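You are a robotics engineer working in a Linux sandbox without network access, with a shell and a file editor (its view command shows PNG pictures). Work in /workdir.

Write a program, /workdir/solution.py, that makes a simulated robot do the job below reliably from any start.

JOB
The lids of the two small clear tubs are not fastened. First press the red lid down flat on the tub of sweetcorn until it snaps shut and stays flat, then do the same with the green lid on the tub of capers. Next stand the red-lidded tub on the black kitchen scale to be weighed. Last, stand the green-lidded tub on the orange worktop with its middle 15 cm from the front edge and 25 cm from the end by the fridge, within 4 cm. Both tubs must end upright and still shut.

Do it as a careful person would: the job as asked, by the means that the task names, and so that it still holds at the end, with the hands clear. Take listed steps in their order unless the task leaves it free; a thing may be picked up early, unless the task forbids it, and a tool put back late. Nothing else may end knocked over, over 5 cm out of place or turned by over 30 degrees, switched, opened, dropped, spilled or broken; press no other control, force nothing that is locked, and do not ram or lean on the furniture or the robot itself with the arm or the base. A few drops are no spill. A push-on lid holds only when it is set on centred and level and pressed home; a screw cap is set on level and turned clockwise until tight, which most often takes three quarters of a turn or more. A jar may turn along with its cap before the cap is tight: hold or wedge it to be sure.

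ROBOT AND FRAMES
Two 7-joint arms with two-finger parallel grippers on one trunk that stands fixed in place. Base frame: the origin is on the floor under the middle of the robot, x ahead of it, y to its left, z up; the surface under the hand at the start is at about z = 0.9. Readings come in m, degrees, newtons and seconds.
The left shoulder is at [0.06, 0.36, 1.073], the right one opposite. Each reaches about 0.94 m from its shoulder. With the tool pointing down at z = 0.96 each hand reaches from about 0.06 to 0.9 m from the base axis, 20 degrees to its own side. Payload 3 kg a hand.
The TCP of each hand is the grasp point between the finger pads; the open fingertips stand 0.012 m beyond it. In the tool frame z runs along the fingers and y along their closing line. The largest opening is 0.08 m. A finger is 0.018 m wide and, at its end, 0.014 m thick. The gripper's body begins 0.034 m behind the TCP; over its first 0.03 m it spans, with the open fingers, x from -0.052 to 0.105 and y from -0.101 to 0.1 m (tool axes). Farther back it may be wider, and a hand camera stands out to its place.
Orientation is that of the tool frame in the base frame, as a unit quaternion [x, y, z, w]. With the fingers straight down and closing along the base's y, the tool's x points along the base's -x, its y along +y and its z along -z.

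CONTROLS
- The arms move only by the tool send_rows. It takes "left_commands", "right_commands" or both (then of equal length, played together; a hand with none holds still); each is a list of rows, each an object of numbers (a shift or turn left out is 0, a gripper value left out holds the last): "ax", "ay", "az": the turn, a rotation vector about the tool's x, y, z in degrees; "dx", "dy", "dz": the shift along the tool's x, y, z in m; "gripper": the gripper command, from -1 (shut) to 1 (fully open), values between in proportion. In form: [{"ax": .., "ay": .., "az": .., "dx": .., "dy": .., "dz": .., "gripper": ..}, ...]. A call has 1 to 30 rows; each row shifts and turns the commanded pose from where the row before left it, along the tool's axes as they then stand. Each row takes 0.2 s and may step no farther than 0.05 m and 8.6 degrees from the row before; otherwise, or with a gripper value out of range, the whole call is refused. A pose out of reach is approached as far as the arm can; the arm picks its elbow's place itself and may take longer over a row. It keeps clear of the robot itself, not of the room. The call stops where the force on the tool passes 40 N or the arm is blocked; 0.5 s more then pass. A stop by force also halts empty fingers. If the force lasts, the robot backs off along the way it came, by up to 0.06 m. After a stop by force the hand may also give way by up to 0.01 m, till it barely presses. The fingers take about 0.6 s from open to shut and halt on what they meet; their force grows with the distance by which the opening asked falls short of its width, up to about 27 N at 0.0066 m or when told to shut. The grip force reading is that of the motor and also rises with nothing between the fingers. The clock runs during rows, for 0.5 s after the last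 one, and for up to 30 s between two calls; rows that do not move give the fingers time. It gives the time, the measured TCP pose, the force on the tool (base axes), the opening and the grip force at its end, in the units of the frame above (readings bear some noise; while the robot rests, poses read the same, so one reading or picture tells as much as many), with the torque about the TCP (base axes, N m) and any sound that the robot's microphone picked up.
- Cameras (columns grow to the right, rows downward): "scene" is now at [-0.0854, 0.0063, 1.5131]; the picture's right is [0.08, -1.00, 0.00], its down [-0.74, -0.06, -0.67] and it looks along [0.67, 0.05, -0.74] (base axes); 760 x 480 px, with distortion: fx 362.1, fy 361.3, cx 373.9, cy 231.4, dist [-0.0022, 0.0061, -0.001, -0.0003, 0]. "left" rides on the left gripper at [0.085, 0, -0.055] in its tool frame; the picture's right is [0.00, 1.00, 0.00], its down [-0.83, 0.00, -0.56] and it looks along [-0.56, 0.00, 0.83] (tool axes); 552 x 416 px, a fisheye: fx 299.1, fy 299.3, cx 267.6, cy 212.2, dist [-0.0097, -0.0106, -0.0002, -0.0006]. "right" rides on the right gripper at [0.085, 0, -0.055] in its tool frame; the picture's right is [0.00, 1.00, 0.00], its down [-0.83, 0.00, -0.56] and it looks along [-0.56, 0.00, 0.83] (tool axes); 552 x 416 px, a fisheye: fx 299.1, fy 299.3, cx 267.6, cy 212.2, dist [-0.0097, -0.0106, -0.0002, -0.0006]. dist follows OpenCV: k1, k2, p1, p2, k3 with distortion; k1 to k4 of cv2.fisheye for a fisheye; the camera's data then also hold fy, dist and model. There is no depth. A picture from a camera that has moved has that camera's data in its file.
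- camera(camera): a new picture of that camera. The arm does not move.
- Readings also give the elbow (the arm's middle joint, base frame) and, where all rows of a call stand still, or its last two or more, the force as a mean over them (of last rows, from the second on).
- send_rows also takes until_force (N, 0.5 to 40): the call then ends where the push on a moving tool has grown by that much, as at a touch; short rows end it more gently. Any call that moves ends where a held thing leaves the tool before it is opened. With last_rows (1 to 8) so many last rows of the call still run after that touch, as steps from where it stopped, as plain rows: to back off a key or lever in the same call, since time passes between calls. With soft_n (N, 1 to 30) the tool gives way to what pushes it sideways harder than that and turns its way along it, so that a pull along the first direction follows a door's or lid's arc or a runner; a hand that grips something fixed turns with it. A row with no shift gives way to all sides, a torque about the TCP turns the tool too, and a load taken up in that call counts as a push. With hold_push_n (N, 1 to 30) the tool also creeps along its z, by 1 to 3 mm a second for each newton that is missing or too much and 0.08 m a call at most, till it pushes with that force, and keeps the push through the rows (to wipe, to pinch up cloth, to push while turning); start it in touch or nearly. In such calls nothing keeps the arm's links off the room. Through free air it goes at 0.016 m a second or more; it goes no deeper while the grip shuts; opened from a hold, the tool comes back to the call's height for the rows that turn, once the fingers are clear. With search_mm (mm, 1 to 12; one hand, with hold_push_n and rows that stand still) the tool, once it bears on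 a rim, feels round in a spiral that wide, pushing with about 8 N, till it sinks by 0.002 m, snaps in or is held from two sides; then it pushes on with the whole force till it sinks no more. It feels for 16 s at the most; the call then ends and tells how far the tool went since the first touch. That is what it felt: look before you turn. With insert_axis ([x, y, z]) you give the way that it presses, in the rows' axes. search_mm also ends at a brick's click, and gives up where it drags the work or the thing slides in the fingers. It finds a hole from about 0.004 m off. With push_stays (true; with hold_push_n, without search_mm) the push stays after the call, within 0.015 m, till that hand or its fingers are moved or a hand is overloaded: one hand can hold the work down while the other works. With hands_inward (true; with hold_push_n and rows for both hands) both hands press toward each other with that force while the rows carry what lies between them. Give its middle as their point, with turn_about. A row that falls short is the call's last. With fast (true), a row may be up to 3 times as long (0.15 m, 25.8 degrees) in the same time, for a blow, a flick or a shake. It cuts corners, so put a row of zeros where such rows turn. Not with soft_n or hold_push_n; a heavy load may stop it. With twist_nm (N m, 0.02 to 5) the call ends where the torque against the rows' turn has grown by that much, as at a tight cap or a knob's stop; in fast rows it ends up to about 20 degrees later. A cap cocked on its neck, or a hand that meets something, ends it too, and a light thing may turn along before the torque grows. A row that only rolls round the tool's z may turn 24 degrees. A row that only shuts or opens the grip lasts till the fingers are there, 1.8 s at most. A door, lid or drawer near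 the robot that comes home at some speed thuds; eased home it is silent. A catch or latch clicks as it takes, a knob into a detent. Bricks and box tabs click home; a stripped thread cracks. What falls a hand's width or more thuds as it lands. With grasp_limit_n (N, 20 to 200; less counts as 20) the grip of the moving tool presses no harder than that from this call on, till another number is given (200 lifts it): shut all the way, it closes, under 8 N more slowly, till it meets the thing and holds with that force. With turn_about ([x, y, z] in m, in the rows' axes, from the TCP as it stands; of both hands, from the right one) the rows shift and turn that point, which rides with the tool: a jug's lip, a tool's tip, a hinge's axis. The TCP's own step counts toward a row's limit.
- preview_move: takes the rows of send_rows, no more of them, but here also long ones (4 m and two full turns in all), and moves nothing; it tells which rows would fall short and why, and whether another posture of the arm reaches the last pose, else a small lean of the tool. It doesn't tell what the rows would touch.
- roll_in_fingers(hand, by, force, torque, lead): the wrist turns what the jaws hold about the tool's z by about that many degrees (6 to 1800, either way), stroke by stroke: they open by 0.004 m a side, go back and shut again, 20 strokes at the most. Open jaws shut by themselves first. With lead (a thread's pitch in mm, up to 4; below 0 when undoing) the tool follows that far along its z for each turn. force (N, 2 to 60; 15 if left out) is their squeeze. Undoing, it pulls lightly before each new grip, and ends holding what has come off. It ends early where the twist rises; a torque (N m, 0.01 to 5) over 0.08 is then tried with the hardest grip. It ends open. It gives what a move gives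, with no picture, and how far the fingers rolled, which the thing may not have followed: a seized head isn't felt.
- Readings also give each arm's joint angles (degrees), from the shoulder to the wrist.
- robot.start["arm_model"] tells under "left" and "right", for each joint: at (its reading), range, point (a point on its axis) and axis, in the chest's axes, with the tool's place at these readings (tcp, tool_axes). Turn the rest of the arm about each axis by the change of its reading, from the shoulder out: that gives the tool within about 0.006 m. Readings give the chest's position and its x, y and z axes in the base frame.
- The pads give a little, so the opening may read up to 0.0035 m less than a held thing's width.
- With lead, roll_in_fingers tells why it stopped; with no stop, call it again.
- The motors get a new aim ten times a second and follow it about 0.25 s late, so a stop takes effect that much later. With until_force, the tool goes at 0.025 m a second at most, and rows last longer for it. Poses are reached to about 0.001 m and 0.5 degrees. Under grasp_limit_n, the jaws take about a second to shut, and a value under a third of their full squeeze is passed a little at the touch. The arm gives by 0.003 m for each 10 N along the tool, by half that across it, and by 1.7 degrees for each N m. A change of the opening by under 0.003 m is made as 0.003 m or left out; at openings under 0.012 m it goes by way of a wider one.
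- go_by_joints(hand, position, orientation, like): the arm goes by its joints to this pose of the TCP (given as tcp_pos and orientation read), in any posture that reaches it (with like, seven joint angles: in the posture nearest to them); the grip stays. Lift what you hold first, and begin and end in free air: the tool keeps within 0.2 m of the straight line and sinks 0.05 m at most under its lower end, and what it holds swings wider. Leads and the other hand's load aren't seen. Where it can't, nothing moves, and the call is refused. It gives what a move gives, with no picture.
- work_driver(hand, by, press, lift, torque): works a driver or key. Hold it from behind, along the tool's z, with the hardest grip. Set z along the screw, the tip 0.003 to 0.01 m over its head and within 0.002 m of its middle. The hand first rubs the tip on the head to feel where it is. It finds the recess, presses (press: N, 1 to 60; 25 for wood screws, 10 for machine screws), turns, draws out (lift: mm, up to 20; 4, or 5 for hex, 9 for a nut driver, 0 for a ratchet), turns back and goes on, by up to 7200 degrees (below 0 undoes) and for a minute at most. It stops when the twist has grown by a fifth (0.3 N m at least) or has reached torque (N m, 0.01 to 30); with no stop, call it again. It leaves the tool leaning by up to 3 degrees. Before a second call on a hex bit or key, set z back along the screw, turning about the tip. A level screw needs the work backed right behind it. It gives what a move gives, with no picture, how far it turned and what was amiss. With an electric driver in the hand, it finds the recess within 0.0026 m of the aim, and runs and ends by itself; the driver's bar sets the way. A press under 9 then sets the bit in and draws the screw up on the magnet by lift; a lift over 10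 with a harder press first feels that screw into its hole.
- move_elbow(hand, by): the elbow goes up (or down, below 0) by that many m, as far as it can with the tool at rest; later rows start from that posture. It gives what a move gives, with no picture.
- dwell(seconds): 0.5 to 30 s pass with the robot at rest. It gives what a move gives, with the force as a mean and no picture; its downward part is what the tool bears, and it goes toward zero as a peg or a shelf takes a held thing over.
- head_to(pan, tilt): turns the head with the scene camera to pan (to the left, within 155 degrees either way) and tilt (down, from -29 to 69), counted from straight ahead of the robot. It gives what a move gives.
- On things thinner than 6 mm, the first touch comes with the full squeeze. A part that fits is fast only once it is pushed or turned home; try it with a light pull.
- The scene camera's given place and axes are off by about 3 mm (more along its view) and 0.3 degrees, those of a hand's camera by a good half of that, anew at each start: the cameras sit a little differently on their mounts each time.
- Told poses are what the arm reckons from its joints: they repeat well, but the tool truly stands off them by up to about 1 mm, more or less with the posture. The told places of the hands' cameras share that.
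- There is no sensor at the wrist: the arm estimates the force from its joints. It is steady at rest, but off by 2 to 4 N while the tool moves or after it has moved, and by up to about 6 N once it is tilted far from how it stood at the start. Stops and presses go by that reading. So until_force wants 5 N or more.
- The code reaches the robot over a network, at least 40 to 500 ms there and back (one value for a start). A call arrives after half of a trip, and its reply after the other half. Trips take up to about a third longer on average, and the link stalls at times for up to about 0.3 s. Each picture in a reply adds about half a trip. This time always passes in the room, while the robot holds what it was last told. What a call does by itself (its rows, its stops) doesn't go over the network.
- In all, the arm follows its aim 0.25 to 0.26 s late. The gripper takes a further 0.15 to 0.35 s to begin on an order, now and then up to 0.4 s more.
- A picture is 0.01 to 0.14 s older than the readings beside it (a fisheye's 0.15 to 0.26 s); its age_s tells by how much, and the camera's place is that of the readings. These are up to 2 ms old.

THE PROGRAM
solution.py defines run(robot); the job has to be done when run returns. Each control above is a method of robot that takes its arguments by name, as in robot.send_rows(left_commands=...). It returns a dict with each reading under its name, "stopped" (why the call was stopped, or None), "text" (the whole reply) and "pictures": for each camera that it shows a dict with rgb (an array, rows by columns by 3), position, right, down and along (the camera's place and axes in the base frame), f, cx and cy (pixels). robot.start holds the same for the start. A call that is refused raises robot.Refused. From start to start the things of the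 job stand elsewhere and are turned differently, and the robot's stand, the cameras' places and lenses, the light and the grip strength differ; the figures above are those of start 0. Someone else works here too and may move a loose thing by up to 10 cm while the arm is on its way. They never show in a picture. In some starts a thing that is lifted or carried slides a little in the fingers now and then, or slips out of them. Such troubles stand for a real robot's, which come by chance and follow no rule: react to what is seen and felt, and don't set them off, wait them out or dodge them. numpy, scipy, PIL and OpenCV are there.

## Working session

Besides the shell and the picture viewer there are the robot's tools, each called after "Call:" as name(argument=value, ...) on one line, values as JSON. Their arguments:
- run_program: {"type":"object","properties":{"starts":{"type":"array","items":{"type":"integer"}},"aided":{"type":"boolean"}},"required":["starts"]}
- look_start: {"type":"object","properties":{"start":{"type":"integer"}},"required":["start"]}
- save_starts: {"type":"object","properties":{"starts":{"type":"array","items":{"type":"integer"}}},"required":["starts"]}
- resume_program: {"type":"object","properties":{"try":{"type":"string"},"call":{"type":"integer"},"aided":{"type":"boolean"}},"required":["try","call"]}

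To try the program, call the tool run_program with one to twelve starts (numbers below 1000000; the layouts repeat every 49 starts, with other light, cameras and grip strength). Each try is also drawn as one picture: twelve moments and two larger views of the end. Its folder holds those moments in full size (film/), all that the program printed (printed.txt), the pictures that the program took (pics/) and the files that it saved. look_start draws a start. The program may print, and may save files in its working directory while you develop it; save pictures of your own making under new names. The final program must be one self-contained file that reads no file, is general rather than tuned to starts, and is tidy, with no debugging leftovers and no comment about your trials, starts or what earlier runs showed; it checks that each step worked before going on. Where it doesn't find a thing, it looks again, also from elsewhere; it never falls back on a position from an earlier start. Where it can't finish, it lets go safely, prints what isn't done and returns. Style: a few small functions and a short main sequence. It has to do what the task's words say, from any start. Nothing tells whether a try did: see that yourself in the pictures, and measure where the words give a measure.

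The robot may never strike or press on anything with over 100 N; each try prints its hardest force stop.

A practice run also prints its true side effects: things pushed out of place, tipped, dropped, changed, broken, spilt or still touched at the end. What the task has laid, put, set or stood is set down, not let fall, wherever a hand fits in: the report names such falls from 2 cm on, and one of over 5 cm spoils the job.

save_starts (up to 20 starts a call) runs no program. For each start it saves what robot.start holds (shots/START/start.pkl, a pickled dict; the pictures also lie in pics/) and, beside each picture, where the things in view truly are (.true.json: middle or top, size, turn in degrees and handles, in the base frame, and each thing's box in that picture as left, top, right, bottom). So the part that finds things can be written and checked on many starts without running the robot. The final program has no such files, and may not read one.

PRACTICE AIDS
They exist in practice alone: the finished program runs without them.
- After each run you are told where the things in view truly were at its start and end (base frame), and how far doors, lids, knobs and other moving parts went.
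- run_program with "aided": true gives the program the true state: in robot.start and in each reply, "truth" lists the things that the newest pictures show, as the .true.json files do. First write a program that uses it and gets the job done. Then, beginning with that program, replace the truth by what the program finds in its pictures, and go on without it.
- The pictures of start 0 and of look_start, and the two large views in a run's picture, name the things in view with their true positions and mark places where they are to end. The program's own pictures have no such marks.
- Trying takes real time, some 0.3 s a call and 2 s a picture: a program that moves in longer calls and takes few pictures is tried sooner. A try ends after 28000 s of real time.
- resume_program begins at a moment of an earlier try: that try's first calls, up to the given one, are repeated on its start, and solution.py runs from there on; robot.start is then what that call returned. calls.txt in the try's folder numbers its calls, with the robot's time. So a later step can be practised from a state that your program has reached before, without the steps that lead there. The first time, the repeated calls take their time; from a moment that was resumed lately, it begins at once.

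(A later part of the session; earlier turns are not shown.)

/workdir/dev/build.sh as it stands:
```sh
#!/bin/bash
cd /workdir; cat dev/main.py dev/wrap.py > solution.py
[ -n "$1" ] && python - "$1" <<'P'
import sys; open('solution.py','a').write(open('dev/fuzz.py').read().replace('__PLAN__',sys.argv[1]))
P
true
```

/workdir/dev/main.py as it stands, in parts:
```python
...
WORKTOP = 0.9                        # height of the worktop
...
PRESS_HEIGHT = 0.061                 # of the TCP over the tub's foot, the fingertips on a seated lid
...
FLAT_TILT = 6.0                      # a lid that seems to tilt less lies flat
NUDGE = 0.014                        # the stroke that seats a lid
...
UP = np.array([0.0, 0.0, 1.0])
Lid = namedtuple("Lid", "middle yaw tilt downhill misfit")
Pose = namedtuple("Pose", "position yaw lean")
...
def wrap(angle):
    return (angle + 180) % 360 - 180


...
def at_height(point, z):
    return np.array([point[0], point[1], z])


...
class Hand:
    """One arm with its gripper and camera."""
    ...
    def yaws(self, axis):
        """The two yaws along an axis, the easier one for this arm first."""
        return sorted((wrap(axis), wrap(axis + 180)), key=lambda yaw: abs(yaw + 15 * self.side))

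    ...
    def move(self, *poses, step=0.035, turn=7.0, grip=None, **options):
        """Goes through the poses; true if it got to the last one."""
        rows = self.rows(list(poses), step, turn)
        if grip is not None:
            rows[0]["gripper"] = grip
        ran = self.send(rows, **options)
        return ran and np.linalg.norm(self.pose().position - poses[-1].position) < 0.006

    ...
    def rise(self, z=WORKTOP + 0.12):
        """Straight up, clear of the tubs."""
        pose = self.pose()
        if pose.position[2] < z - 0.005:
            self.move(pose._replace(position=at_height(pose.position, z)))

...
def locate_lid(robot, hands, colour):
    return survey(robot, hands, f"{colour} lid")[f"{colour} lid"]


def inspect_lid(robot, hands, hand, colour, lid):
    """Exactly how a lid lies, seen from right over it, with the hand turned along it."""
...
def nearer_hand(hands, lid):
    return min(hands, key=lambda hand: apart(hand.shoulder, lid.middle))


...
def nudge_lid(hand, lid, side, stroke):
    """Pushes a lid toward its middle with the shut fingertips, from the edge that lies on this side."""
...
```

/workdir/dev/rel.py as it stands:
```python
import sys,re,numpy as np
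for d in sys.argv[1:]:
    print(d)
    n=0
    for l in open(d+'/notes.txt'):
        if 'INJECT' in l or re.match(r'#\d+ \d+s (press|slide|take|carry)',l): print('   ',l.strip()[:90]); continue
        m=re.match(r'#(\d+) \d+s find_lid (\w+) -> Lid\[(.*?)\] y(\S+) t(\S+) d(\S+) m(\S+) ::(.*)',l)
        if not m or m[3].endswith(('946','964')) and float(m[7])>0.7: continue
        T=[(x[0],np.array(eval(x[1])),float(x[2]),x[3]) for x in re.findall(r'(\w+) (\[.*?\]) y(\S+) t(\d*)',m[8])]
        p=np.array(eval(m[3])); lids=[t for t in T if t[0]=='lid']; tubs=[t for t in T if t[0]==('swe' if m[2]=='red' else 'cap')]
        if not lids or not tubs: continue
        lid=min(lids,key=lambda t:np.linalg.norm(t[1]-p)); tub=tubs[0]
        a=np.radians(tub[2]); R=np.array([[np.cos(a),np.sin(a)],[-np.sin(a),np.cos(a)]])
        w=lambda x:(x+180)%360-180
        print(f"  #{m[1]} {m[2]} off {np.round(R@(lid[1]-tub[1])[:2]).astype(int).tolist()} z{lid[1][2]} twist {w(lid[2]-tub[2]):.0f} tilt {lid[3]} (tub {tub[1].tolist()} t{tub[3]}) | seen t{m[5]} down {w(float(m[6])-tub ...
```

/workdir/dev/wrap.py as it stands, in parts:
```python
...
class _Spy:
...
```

View /workdir/dev/m.png

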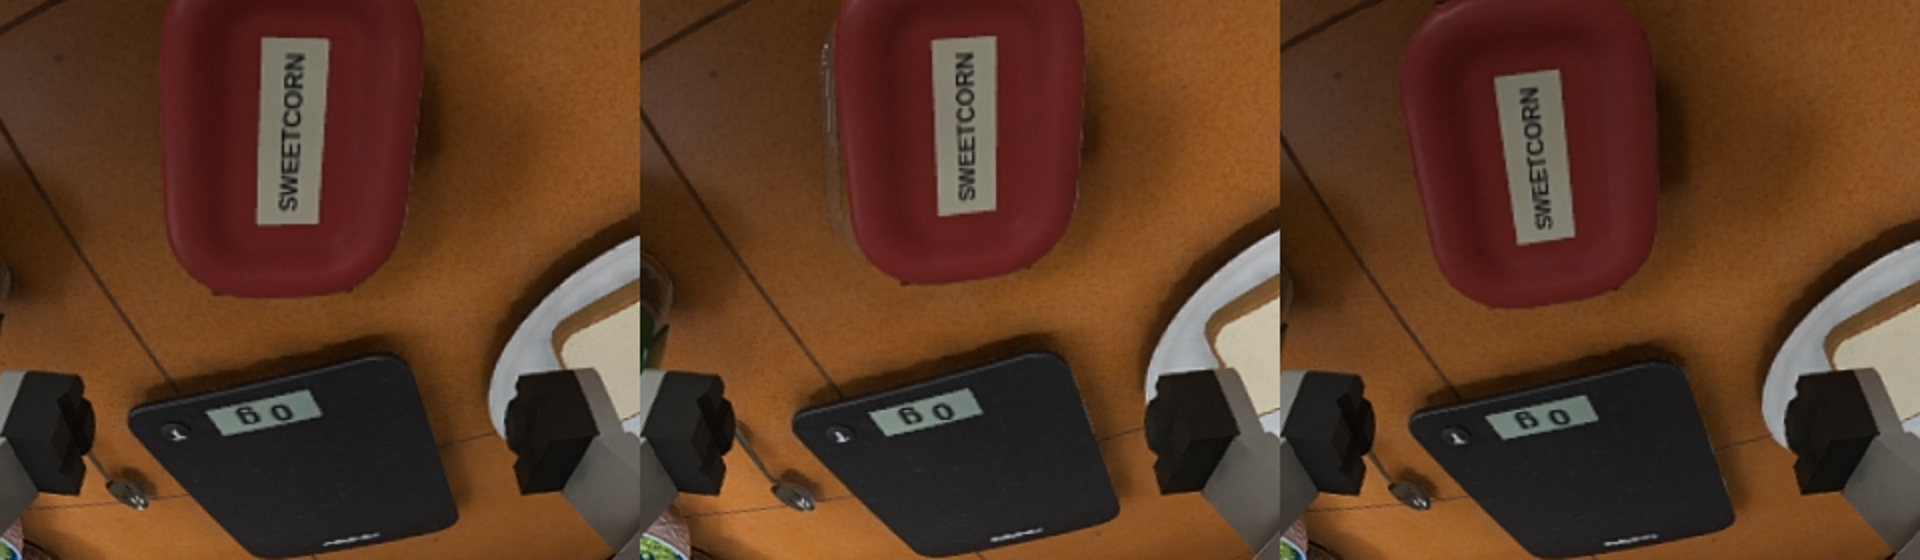

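```bash
cd /workdir && cat > dev/exp.sh <<'E'
#!/bin/bash
# usage: dev/exp.sh file.py : main + wrap + experiment
cd /workdir; cat dev/main.py dev/wrap.py "$1" > solution.py
E
chmod +x dev/exp.sh; cat > dev/e1.py <<'E'

def run(robot):
    spy = _Spy(robot)
    hands = [Hand(spy, "left"), Hand(spy, "right")]
    hand = hands[0]
    lid = Lid(np.array([0.495, 0.158, 0.949]), 164, 10, 94, 0)
    for k in range(4):
        lid = inspect_lid(spy, hands, hand, "red", lid)
        if lid.tilt < FLAT_TILT: break
        end = min((lid.yaw, lid.yaw + 180), key=lambda e: abs(wrap(e - lid.downhill)))
        nudge_lid(hand, lid, end + np.clip(wrap(lid.downhill - end), -15, 15), NUDGE)
    lid = inspect_lid(spy, hands, hand, "red", lid)
E
dev/exp.sh dev/e1.py; sed -n 15,30p runs/019_start63/calls.txt | cut -c1-100
```

```text
15 27.2 s send_rows
16 28.2 s send_rows
17 29.6 s send_rows
18 31.0 s send_rows
19 31.3 s camera
20 33.4 s send_rows
21 36.7 s send_rows
22 39.3 s send_rows
23 40.3 s send_rows
24 41.7 s send_rows
25 43.1 s send_rows
26 43.4 s camera
27 45.5 s send_rows
28 48.7 s send_rows
29 51.5 s send_rows
30 52.4 s send_rows
```

Call:
resume_program(try="019_start63", call=22, aided=true)

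```text
start 63: the program ran to its end; ended at 91 s after 31 calls; force stops 0; side effects: none; picture: runs/020_start63/film.png
truly, at the start (base frame, m): sweetcorn tub middle [0.5, 0.162, 0.922], turned 156.0 degrees; capers tub middle [0.516, -0.042, 0.922], turned -138.0 degrees; kitchen scale pan top [0.768, 0.09, 0.918], turned -90.0 degrees; left end of the worktop top [0.76, 0.27, 0.9], turned -90.0 degrees; lid middle [0.509, -0.044, 0.952], turned -137.0 degrees; kitchen scale tare button middle [0.664, 0.035, 0.919], slid to -0.0 (shut 0.0, open 0.002); teaspoon middle [0.69, -0.045, 0.907], turned -2.0 degrees; gherkin piece middle [0.684, -0.237, 0.931], turned 54.0 degrees; gherkin piece middle [0.672, -0.244, 0.927], turned 126.0 degrees; gherkin piece middle [0.697, -0.238, 0.93], turned 23.0 degrees; gherkin piece middle [0.689, -0.25, 0.928], turned -69.0 degrees; gherkin piece middle [0.679, -0.259, 0.929], turned -108.0 degrees; gherkin piece middle [0.703, -0.248, 0.927], turned 21.0 degrees; chilli sauce dish middle [0.742, -0.256, 0.957], turned -90.0 degrees; gherkin piece middle [0.674, -0.259, 0.919], turned -96.0 degrees; gherkin piece middle [0.705, -0.256, 0.931], turned -159.0 degrees
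truly, at the end (base frame, m): sweetcorn tub middle [0.546, 0.122, 0.922], turned 163.0 degrees; capers tub middle [0.516, -0.042, 0.922], turned -138.0 degrees; kitchen scale pan top [0.768, 0.09, 0.918], turned -90.0 degrees; left end of the worktop top [0.76, 0.27, 0.9], turned -90.0 degrees; lid middle [0.544, 0.125, 0.95], turned 168.0 degrees; lid middle [0.509, -0.044, 0.952], turned -137.0 degrees; kitchen scale tare button middle [0.664, 0.035, 0.919], slid to -0.0 (shut 0.0, open 0.002); kitchen scale middle [0.75, 0.09, 0.909], turned -90.0 degrees; slice of bread middle [0.709, 0.309, 0.913]; teaspoon middle [0.69, -0.045, 0.907], turned -2.0 degrees; side plate middle [0.71, 0.31, 0.91], turned -90.0 degrees; olive middle [0.679, -0.441, 0.927], turned -82.0 degrees; olive middle [0.689, -0.422, 0.926], turned -11.0 degrees; anchovy fillet middle [0.665, -0.341, 0.912], turned -91.0 degrees; olive middle [0.692, -0.463, 0.931], turned 0.0 degrees; top left unit drawer middle [0.593, 0.35, 0.78], slid to 0.0 (shut 0.0, open 0.475)
truly, parts that move: kitchen scale tare button slides from 0 (shut) to 2 (open) mm: -0 at the start, -0 to -0 on the way, -0 at the end; top left unit drawer slides from 0 (shut) to 475 (open) mm: 0 at the start, 0 to 0 on the way, 0 at the end; second left unit drawer slides from 0 (shut) to 475 (open) mm: 0 at the start, 0 to 0 on the way, 0 at the end; toaster browning dial turns from 0 (shut) to 250 (open) degrees: 100 at the start, 100 to 100 on the way, 100 at the end
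```

```bash
cd /workdir && python dev/rel.py runs/020_start63 runs/019_start63 runs/017_start28 runs/017_start53
```

```text
runs/020_start63
  #3 red off [2, -2] z950 twist 6 tilt 10 (tub [495, 139, 922] t0) | seen t9.6 down -61 z949
  #10 red off [3, -2] z950 twist 6 tilt 10 (tub [508, 134, 922] t0) | seen t9.7 down -60 z949
  #17 red off [2, -3] z950 twist 5 tilt 10 (tub [520, 129, 922] t0) | seen t9.7 down -60 z948
  #24 red off [3, -3] z950 twist 5 tilt 10 (tub [533, 125, 922] t0) | seen t9.4 down -53 z948
  #31 red off [3, -2] z950 twist 5 tilt 10 (tub [546, 122, 922] t0) | seen t10.8 down -53 z949
runs/019_start63
  #7 red off [7, -3] z952 twist 1 tilt 12 (tub [500, 162, 922] t0) | seen t12.3 down -37 z951
    #7 10s INJECT nudge_lid off by [64, 33, 0] (lid yaw 158)
  #12 red off [12, -12] z949 twist 5 tilt 12 (tub [500, 159, 922] t0) | seen t11.5 down -61 z948
  #19 red off [5, -3] z950 twist 9 tilt 10 (tub [498, 153, 922] t0) | seen t10.0 down -61 z949
  #26 red off [2, -2] z950 twist 6 tilt 10 (tub [495, 139, 922] t0) | seen t9.6 down -62 z949
  #33 red off [2, -3] z950 twist 5 tilt 10 (tub [493, 124, 922] t0) | seen t9.8 down -62 z949
  #40 red off [2, -2] z950 twist 5 tilt 10 (tub [491, 110, 922] t0) | seen t9.8 down -62 z948
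  #47 red off [2, -3] z950 twist 5 tilt 10 (tub [489, 95, 922] t0) | seen t10.3 down -61 z948
  #54 red off [2, -3] z950 twist 5 tilt 10 (tub [487, 80, 922] t0) | seen t10.1 down -60 z948
  #61 red off [2, -2] z950 twist 5 tilt 10 (tub [485, 66, 922] t0) | seen t9.8 down -62 z948
  #68 red off [3, -3] z949 twist 5 tilt 9 (tub [483, 51, 922] t0) | seen t9.8 down -57 z948
runs/017_start28
  #7 red off [7, -3] z952 twist 1 tilt 12 (tub [660, 139, 922] t0) | seen t12.7 down -41 z955
    #7 11s INJECT side 90
  #14 red off [-1, 0] z945 twist 0 tilt 0 (tub [650, 140, 922] t0) | seen t1.4 down -78 z948
    #20 40s press_lid -> seated
  #23 red off [0, 0] z943 twist 0 tilt 0 (tub [650, 140, 922] t0) | seen t1.7 down -72 z947
  #29 green off [6, -3] z952 twist 1 tilt 12 (tub [624, -45, 922] t0) | seen t12.8 down -34 z951
    #29 53s INJECT side 120
  #36 green off [12, -10] z949 twist 9 tilt 11 (tub [611, -40, 922] t0) | seen t11.5 down -52 z948
  #43 green off [7, -4] z949 twist 13 tilt 9 (tub [616, -41, 922] t0) | seen t9.7 down -43 z948
  #50 green off [4, -4] z949 twist 10 tilt 9 (tub [618, -31, 922] t0) | seen t9.2 down -47 z948
  #57 green off [5, -4] z949 twist 10 tilt 9 (tub [621, -17, 922] t0) | seen t9.6 down -47 z947
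  #64 green off [5, -4] z949 twist 10 tilt 9 (tub [624, -5, 922] t0) | seen t10.3 down -47 z947
  #71 green off [5, -4] z949 twist 10 tilt 9 (tub [626, 8, 922] t0) | seen t10.5 down -45 z947
  #78 green off [5, -4] z949 twist 10 tilt 9 (tub [629, 21, 922] t0) | seen t10.2 down -43 z947
  #85 green off [5, -4] z949 twist 10 tilt 9 (tub [630, 34, 922] t0) | seen t9.8 down -40 z947
  #92 green off [5, -4] z949 twist 10 tilt 9 (tub [633, 47, 922] t0) | seen t9.5 down -42 z947
  #99 green off [5, -4] z949 twist 10 tilt 9 (tub [635, 59, 922] t0) | seen t9.7 down -43 z947
  #106 green off [5, -4] z949 twist 10 tilt 9 (tub [638, 71, 922] t0) | seen t9.8 down -41 z947
  #113 green off [5, -3] z949 twist 10 tilt 9 (tub [640, 83, 922] t0) | seen t9.8 down -42 z947
  #120 green off [5, -3] z949 twist 9 tilt 10 (tub [642, 95, 922] t0) | seen t9.8 down -41 z947
runs/017_start53
  #7 red off [7, -3] z952 twist 1 tilt 12 (tub [530, 100, 922] t0) | seen t11.5 down -38 z953
    #7 10s INJECT side -120
  #14 red off [8, -4] z952 twist 2 tilt 13 (tub [532, 86, 922] t0) | seen t11.7 down -39 z953
  #21 red off [0, 0] z945 twist 0 tilt 0 (tub [532, 94, 922] t0) | seen t0.8 down 44 z948
    #27 46s press_lid -> seated
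  #30 red off [0, 0] z943 twist 0 tilt 0 (tub [532, 94, 922] t0) | seen t0.8 down 36 z947
  #36 green off [7, -3] z952 twist 1 tilt 12 (tub [494, -106, 922] t0) | seen t13.0 down -38 z953
    #36 57s INJECT side 120
  #43 green off [12, -10] z949 twist 10 tilt 11 (tub [496, -96, 922] t0) | seen t11.6 down -55 z949
  #50 green off [6, -4] z949 twist 12 tilt 9 (tub [496, -104, 922] t0) | seen t9.9 down -51 z949
  #57 green off [6, -4] z949 twist 10 tilt 9 (tub [499, -119, 922] t0) | seen t9.5 down -52 z949
  #64 green off [4, -3] z949 twist 10 tilt 9 (tub [501, -135, 922] t0) | seen t9.7 down -52 z949
  #71 green off [6, -4] z949 twist 10 tilt 9 (tub [505, -151, 922] t0) | seen t9.8 down -53 z949
  #78 green off [4, -3] z949 twist 11 tilt 9 (tub [508, -166, 922] t0) | seen t9.5 down -53 z949
  #85 green off [6, -4] z949 twist 10 tilt 9 (tub [512, -182, 922] t0) | seen t9.7 down -52 z949
  #92 green off [5, -4] z949 twist 11 tilt 9 (tub [514, -197, 922] t0) | seen t9.6 down -51 z950
  #99 green off [5, -3] z949 twist 10 tilt 9 (tub [518, -212, 922] t0) | seen t9.6 down -54 z950
  #106 green off [5, -3] z949 twist 10 tilt 9 (tub [521, -227, 922] t0) | seen t9.4 down -54 z950
  #113 green off [4, -3] z949 twist 11 tilt 9 (tub [524, -243, 922] t0) | seen t9.4 down -53 z949
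  #120 green off [5, -5] z949 twist 10 tilt 9 (tub [527, -258, 922] t0) | seen t9.4 down -55 z949
  #127 green off [5, -4] z949 twist 11 tilt 9 (tub [530, -273, 922] t0) | seen t9.7 down -54 z949
```

```bash
cd /workdir && cat > dev/e2.py <<'E'

def turn_lid(hand, lid, by):
    seat = at_height(lid.middle, WORKTOP + PRESS_HEIGHT)
    yaw = hand.yaws(lid.yaw)[0]
    hand.move(Pose(seat + 0.035 * UP, yaw, 0), grip=0.0)
    hand.move(Pose(seat + 0.004 * UP, yaw, 0), step=0.003, until_force=6)
    pose = hand.pose()
    hand.move(pose._replace(yaw=pose.yaw + by), turn=1.0, hold_push_n=6)
    hand.rise()

def run(robot):
    spy = _Spy(robot)
    hands = [Hand(spy, "left"), Hand(spy, "right")]
    hand = hands[0]
    hand.rise()
    lid = locate_lid(spy, hands, "red")
    for k in range(3):
        lid = inspect_lid(spy, hands, hand, "red", lid)
        if lid.tilt < FLAT_TILT: break
        s = np.sign(wrap(2 * (lid.downhill - lid.yaw)))
        turn_lid(hand, lid, 12 * s)
    lid = inspect_lid(spy, hands, hand, "red", lid)
E
dev/exp.sh dev/e2.py
```

```text
(no output)
```

Call:
resume_program(try="019_start63", call=24, aided=true)

```text
start 63: the program ran to its end; ended at 82 s after 24 calls; force stops 0; side effects: none; picture: runs/021_start63/film.png
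truly, at the start (base frame, m): sweetcorn tub middle [0.5, 0.162, 0.922], turned 156.0 degrees; capers tub middle [0.516, -0.042, 0.922], turned -138.0 degrees; kitchen scale pan top [0.768, 0.09, 0.918], turned -90.0 degrees; left end of the worktop top [0.76, 0.27, 0.9], turned -90.0 degrees; lid middle [0.509, -0.044, 0.952], turned -137.0 degrees; kitchen scale tare button middle [0.664, 0.035, 0.919], slid to -0.0 (shut 0.0, open 0.002); teaspoon middle [0.69, -0.045, 0.907], turned -2.0 degrees; gherkin piece middle [0.684, -0.237, 0.931], turned 54.0 degrees; gherkin piece middle [0.672, -0.244, 0.927], turned 126.0 degrees; gherkin piece middle [0.697, -0.238, 0.93], turned 23.0 degrees; gherkin piece middle [0.689, -0.25, 0.928], turned -69.0 degrees; gherkin piece middle [0.679, -0.259, 0.929], turned -108.0 degrees; gherkin piece middle [0.703, -0.248, 0.927], turned 21.0 degrees; chilli sauce dish middle [0.742, -0.256, 0.957], turned -90.0 degrees; gherkin piece middle [0.674, -0.259, 0.919], turned -96.0 degrees; gherkin piece middle [0.705, -0.256, 0.931], turned -159.0 degrees
truly, at the end (base frame, m): sweetcorn tub middle [0.491, 0.139, 0.922], turned 146.0 degrees; capers tub middle [0.516, -0.042, 0.922], turned -138.0 degrees; kitchen scale pan top [0.768, 0.09, 0.918], turned -90.0 degrees; left end of the worktop top [0.76, 0.27, 0.9], turned -90.0 degrees; lid middle [0.491, 0.139, 0.945], turned 145.0 degrees; lid middle [0.509, -0.044, 0.952], turned -137.0 degrees; kitchen scale tare button middle [0.664, 0.035, 0.919], slid to -0.0 (shut 0.0, open 0.002); kitchen scale middle [0.75, 0.09, 0.909], turned -90.0 degrees; slice of bread middle [0.709, 0.309, 0.913]; side plate middle [0.71, 0.31, 0.91], turned -90.0 degrees; teaspoon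 middle [0.69, -0.045, 0.907], turned -2.0 degrees; olive middle [0.679, -0.441, 0.927], turned -82.0 degrees; olive middle [0.689, -0.422, 0.926], turned -11.0 degrees; anchovy fillet middle [0.665, -0.341, 0.912], turned -91.0 degrees; olive middle [0.692, -0.463, 0.931], turned 0.0 degrees; top left unit drawer middle [0.593, 0.35, 0.78], slid to 0.0 (shut 0.0, open 0.475)
truly, parts that move: kitchen scale tare button slides from 0 (shut) to 2 (open) mm: -0 at the start, -0 to -0 on the way, -0 at the end; top left unit drawer slides from 0 (shut) to 475 (open) mm: 0 at the start, 0 to 0 on the way, 0 at the end; second left unit drawer slides from 0 (shut) to 475 (open) mm: 0 at the start, 0 to 0 on the way, 0 at the end; toaster browning dial turns from 0 (shut) to 250 (open) degrees: 100 at the start, 100 to 100 on the way, 100 at the end
```

```bash
cd /workdir && python dev/rel.py runs/021_start63; cut -c1-230 runs/021_start63/notes.txt | grep -v find_ | head -30
```

```text
runs/021_start63
  #6 red off [2, -2] z950 twist 6 tilt 10 (tub [495, 139, 922] t0) | seen t9.5 down -56 z947
  #12 red off [2, -2] z949 twist 4 tilt 9 (tub [492, 139, 922] t0) | seen t8.4 down -50 z947
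  #18 red off [2, -1] z949 twist 3 tilt 8 (tub [490, 140, 922] t0) | seen t8.0 down -48 z948
  #24 red off [0, 0] z945 twist -1 tilt 0 (tub [491, 139, 922] t0) | seen t1.2 down -176 z945
    #1 44s l [450.2, 401.3, 1200.0] F[1, 0, 0] gap80 E[-29, 361, 1387]  :: cap [516, -42, 922] y-138 t0 | kit [768, 90, 918] y-90 t | lid [494, 142, 950] y164 t10 | swe [495, 139, 922] y158 t0
    #5 50s l [496.2, 140.6, 1065.9] F[0, 1, -1] gap80 E[80, 334, 1398]  :: cap [516, -42, 922] y-138 t0 | kit [768, 90, 918] y-90 t | lid [494, 142, 950] y164 t10 | lid [509, -44, 952] y-137 t12 | swe [495, 139, 922] y158 t0
    #7 52s l [493.1, 142.0, 995.1] F[-2, 0, 1] gap40 E[106, 328, 1395]  :: cap [516, -42, 922] y-138 t0 | kit [768, 90, 918] y-90 t | lid [494, 142, 950] y164 t10 | lid [509, -44, 952] y-137 t12 | swe [495, 139, 922] y158 t0
    #8 54s l [493.3, 141.6, 976.2] F[0, 2, 0] gap40 E[116, 326, 1393] ['stopped in row 9 (left hand): touch'] :: cap [516, -42, 922] y-138 t0 | kit [768, 90, 918] y-90 t | lid [493, 142, 950] y164 t9 | lid [509, -44, 952] y-137 t1
    #9 58s l [494.4, 141.8, 974.4] F[0, -1, 7] gap40 E[117, 326, 1393]  :: cap [516, -42, 922] y-138 t0 | kit [768, 90, 918] y-90 t | lid [491, 142, 949] y160 t9 | lid [509, -44, 952] y-137 t12 | swe [493, 139, 922] y155 t0
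    #10 59s l [493.1, 141.9, 1017.0] F[-2, -1, -2] gap40 E[94, 331, 1397]  :: cap [516, -42, 922] y-138 t0 | kit [768, 90, 918] y-90 t | lid [491, 142, 949] y159 t9 | lid [509, -44, 952] y-137 t12 | swe [492, 139, 922] y155 t0
    #11 60s l [493.0, 142.0, 1067.9] F[-1, 1, 0] gap80 E[74, 334, 1398]  :: cap [516, -42, 922] y-138 t0 | kit [768, 90, 918] y-90 t | lid [491, 142, 949] y159 t9 | lid [509, -44, 952] y-137 t12 | swe [492, 139, 922] y155 t0
    #13 62s l [491.0, 140.5, 995.9] F[-1, 1, 0] gap40 E[104, 328, 1395]  :: cap [516, -42, 922] y-138 t0 | kit [768, 90, 918] y-90 t | lid [491, 142, 949] y159 t9 | lid [509, -44, 952] y-137 t12 | swe [492, 139, 922] y155 t0
    #14 65s l [491.1, 141.4, 974.7] F[0, 1, 1] gap40 E[115, 326, 1393] ['stopped in row 10 (left hand): touch'] :: cap [516, -42, 922] y-138 t0 | kit [768, 90, 918] y-90 t | lid [491, 142, 949] y159 t9 | lid [509, -44, 952] y-137 
    #15 68s l [491.4, 141.1, 973.8] F[0, -1, 6] gap40 E[116, 326, 1393]  :: cap [516, -42, 922] y-138 t0 | kit [768, 90, 918] y-90 t | lid [489, 142, 949] y154 t8 | lid [509, -44, 952] y-137 t12 | swe [490, 140, 922] y151 t0
    #16 69s l [490.8, 141.6, 1018.0] F[0, -1, 0] gap40 E[92, 331, 1397]  :: cap [516, -42, 922] y-138 t0 | kit [768, 90, 918] y-90 t | lid [489, 142, 949] y154 t8 | lid [509, -44, 952] y-137 t12 | swe [490, 140, 922] y151 t0
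    #17 70s l [490.8, 141.1, 1067.3] F[-1, 0, -2] gap80 E[72, 335, 1398]  :: cap [516, -42, 922] y-138 t0 | kit [768, 90, 918] y-90 t | lid [489, 142, 949] y154 t8 | lid [509, -44, 952] y-137 t12 | swe [490, 140, 922] y151 t0
    #19 72s l [488.2, 141.4, 996.0] F[1, 0, -2] gap40 E[102, 329, 1395]  :: cap [516, -42, 922] y-138 t0 | kit [768, 90, 918] y-90 t | lid [489, 142, 949] y154 t8 | lid [509, -44, 952] y-137 t12 | swe [490, 140, 922] y151 t0
    #20 75s l [488.2, 141.5, 973.6] F[0, 2, 0] gap40 E[114, 326, 1393] ['stopped in row 9 (left hand): touch'] :: cap [516, -42, 922] y-138 t0 | kit [768, 90, 918] y-90 t | lid [490, 139, 945] y151 t0 | lid [509, -44, 952] y-137 t
    #21 78s l [489.0, 140.4, 964.9] F[1, 1, 7] gap40 E[119, 325, 1392]  :: cap [516, -42, 922] y-138 t0 | kit [768, 90, 918] y-90 t | lid [491, 139, 944] y145 t0 | lid [509, -44, 952] y-137 t12 | swe [491, 139, 922] y146 t0
    #22 80s l [488.6, 141.2, 1017.6] F[-2, 0, -2] gap40 E[90, 331, 1397]  :: cap [516, -42, 922] y-138 t0 | kit [768, 90, 918] y-90 t | lid [491, 139, 945] y145 t0 | lid [509, -44, 952] y-137 t12 | swe [491, 139, 922] y146 t0
    #23 81s l [489.0, 140.4, 1067.1] F[-2, 1, 0] gap80 E[73, 334, 1398]  :: cap [516, -42, 922] y-138 t0 | kit [768, 90, 918] y-90 t | lid [491, 139, 945] y145 t0 | lid [509, -44, 952] y-137 t12 | swe [491, 139, 922] y146 t0
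```

```bash
cd /workdir && cat > dev/e3.py <<'E'

def turn_lid(hand, lid, by):
    seat = at_height(lid.middle, WORKTOP + PRESS_HEIGHT)
    yaw = hand.yaws(lid.downhill)[0]
    hand.move(Pose(seat + 0.035 * UP, yaw, 0), grip=0.0)
    hand.move(Pose(seat + 0.004 * UP, yaw, 0), step=0.003, until_force=6)
    pose = hand.pose()
    hand.move(pose._replace(yaw=pose.yaw + by), turn=1.0, hold_push_n=6)
    hand.rise()

def run(robot):
    spy = _Spy(robot)
    hands = [Hand(spy, "left"), Hand(spy, "right")]
    lid = locate_lid(spy, hands, "green")
    hand = nearer_hand(hands, lid)
    for k in range(4):
        lid = inspect_lid(spy, hands, hand, "green", lid)
        if lid.tilt < FLAT_TILT: break
        s = np.sign(wrap(2 * (lid.downhill - lid.yaw)))
        turn_lid(hand, lid, 20 * s)
    lid = inspect_lid(spy, hands, hand, "green", lid)
E
dev/exp.sh dev/e3.py
```

```text
(no output)
```

Call:
resume_program(try="017_start28", call=48, aided=true)

```text
start 28: the program ran to its end; ended at 167 s after 30 calls; force stops 0; side effects: none; picture: runs/022_start28/film.png
truly, at the start (base frame, m): sweetcorn tub middle [0.66, 0.139, 0.922], turned -24.0 degrees; capers tub middle [0.624, -0.045, 0.922], turned -111.0 degrees; kitchen scale pan top [0.868, 0.09, 0.918], turned -90.0 degrees; left end of the worktop top [0.86, 0.27, 0.9], turned -90.0 degrees; lid middle [0.619, -0.05, 0.952], turned -110.0 degrees; lid middle [0.665, 0.134, 0.952], turned -23.0 degrees; slice of bread middle [0.809, 0.309, 0.913]; side plate middle [0.81, 0.31, 0.91], turned -90.0 degrees; gherkin piece middle [0.784, -0.237, 0.931], turned 54.0 degrees; gherkin piece middle [0.779, -0.259, 0.929], turned -108.0 degrees; gherkin piece middle [0.777, -0.279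, 0.929], turned -19.0 degrees; toaster browning dial middle [0.887, 0.45, 0.938], turned to 100.0 degrees (shut 0.0, open 250.0); gherkin piece middle [0.797, -0.238, 0.93], turned 23.0 degrees; gherkin bowl middle [0.785, -0.257, 0.92], turned -90.0 degrees; top left unit drawer middle [0.693, 0.35, 0.78], slid to 0.0 (shut 0.0, open 0.475); gherkin piece middle [0.795, -0.269, 0.926], turned -119.0 degrees
truly, at the end (base frame, m): sweetcorn tub middle [0.65, 0.14, 0.922], turned -26.0 degrees; capers tub middle [0.62, -0.036, 0.922], turned -142.0 degrees; kitchen scale pan top [0.868, 0.09, 0.918], turned -90.0 degrees; left end of the worktop top [0.86, 0.27, 0.9], turned -90.0 degrees; lid middle [0.614, -0.036, 0.949], turned -132.0 degrees; lid middle [0.65, 0.14, 0.943], turned -26.0 degrees; kitchen scale tare button middle [0.764, 0.035, 0.919], slid to -0.0 (shut 0.0, open 0.002); teaspoon middle [0.79, -0.045, 0.907], turned -2.0 degrees; gherkin piece middle [0.772, -0.244, 0.927], turned 126.0 degrees; gherkin piece middle [0.784, -0.237, 0.931], turned 54.0 degrees; gherkin piece middle [0.797, -0.238, 0.93], turned 23.0 degrees; gherkin piece middle [0.779, -0.259, 0.929], turned -108.0 degrees; gherkin piece middle [0.789, -0.25, 0.928], turned -69.0 degrees; kitchen scale middle [0.85, 0.09, 0.909], turned -90.0 degrees; gherkin piece middle [0.774, -0.259, 0.919], turned -96.0 degrees; gherkin bowl middle [0.785, -0.257, 0.92], turned -90.0 degrees
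truly, parts that move: toaster browning dial turns from 0 (shut) to 250 (open) degrees: 100 at the start, 100 to 100 on the way, 100 at the end; top left unit drawer slides from 0 (shut) to 475 (open) mm: 0 at the start, 0 to 0 on the way, 0 at the end; kitchen scale tare button slides from 0 (shut) to 2 (open) mm: -0 at the start, -0 to -0 on the way, -0 at the end; second left unit drawer slides from 0 (shut) to 475 (open) mm: 0 at the start, 0 to 0 on the way, 0 at the end
```

```bash
cd /workdir && python dev/rel.py runs/022_start28; cut -c1-100 runs/022_start28/notes.txt | grep -v find_ | head -30
```

```text
runs/022_start28
  #6 green off [4, -4] z949 twist 10 tilt 9 (tub [618, -31, 922] t0) | seen t9.3 down -44 z947
  #12 green off [5, -4] z949 twist 10 tilt 9 (tub [619, -31, 922] t0) | seen t9.4 down -45 z947
  #18 green off [4, -4] z949 twist 10 tilt 9 (tub [619, -34, 922] t0) | seen t9.2 down -45 z947
  #24 green off [5, -4] z949 twist 10 tilt 9 (tub [620, -35, 922] t0) | seen t9.0 down -46 z948
  #30 green off [5, -4] z949 twist 10 tilt 9 (tub [620, -36, 922] t0) | seen t8.8 down -47 z948
    #1 94s r [451.4, -401.0, 1199.0] F[1, 0, 0] gap80 E[-29, -375, 1387]  :: cap [618, -31, 922] y-1
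    #5 101s r [616.5, -31.2, 1066.4] F[0, 0, -1] gap80 E[215, -279, 1349]  :: cap [618, -31, 922] y-
    #7 104s r [612.4, -36.6, 996.6] F[0, -1, 1] gap40 E[220, -268, 1343]  :: cap [618, -31, 922] y-1
    #8 108s r [613.0, -36.8, 971.9] F[-1, -1, 1] gap40 E[226, -265, 1337] ['stopped in row 11 (right
    #9 113s r [611.9, -36.7, 967.3] F[-1, 0, 6] gap40 E[225, -261, 1337]  :: cap [619, -31, 922] y-1
    #10 114s r [612.3, -36.5, 1017.6] F[1, 0, 0] gap40 E[213, -268, 1346]  :: cap [619, -31, 922] y-
    #11 118s r [612.6, -36.2, 1067.7] F[0, -1, -2] gap80 E[209, -283, 1353]  :: cap [619, -31, 922] 
    #13 121s r [612.4, -36.2, 994.7] F[1, 0, 1] gap40 E[221, -267, 1341]  :: cap [619, -31, 922] y-1
    #14 124s r [612.4, -36.5, 967.8] F[0, 0, 2] gap40 E[229, -263, 1335] ['stopped in row 10 (right 
    #15 129s r [612.9, -36.9, 967.4] F[-1, -1, 5] gap40 E[226, -261, 1336]  :: cap [619, -34, 922] y
    #16 130s r [612.6, -36.5, 1017.0] F[0, 0, -1] gap40 E[214, -267, 1346]  :: cap [619, -34, 922] y
    #17 134s r [613.0, -36.5, 1067.7] F[0, 0, -2] gap80 E[208, -283, 1354]  :: cap [619, -34, 922] y
    #19 137s r [611.5, -38.3, 994.7] F[0, 0, 0] gap40 E[220, -267, 1342]  :: cap [619, -34, 922] y-1
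    #20 140s r [612.0, -36.6, 967.7] F[1, -2, 2] gap40 E[227, -263, 1336] ['stopped in row 10 (right
    #21 146s r [611.7, -36.0, 967.3] F[-2, -2, 7] gap40 E[225, -260, 1336]  :: cap [620, -35, 922] y
    #22 147s r [612.6, -36.8, 1016.4] F[-1, 0, -1] gap40 E[213, -267, 1346]  :: cap [620, -35, 922] 
    #23 150s r [611.0, -37.1, 1067.2] F[0, 0, -2] gap80 E[207, -283, 1354]  :: cap [620, -35, 922] y
    #25 154s r [612.7, -38.6, 995.5] F[1, 0, 0] gap40 E[220, -267, 1342]  :: cap [620, -35, 922] y-1
    #26 157s r [612.8, -38.4, 967.9] F[-1, 1, 3] gap40 E[228, -263, 1336] ['stopped in row 11 (right
    #27 162s r [612.6, -36.7, 967.3] F[2, 0, 5] gap40 E[224, -260, 1337]  :: cap [620, -36, 922] y-1
    #28 163s r [613.1, -37.9, 1017.4] F[0, 0, -1] gap40 E[214, -267, 1346]  :: cap [620, -36, 922] y
    #29 166s r [612.5, -37.8, 1066.8] F[1, 2, 0] gap80 E[208, -283, 1354]  :: cap [620, -36, 922] y-
```

```bash
cd /workdir && dev/build.sh '{"seed":3,"press_lid":[0.03,0.1],"goal":[0.04,0.1]}'
```

```text
(no output)
```

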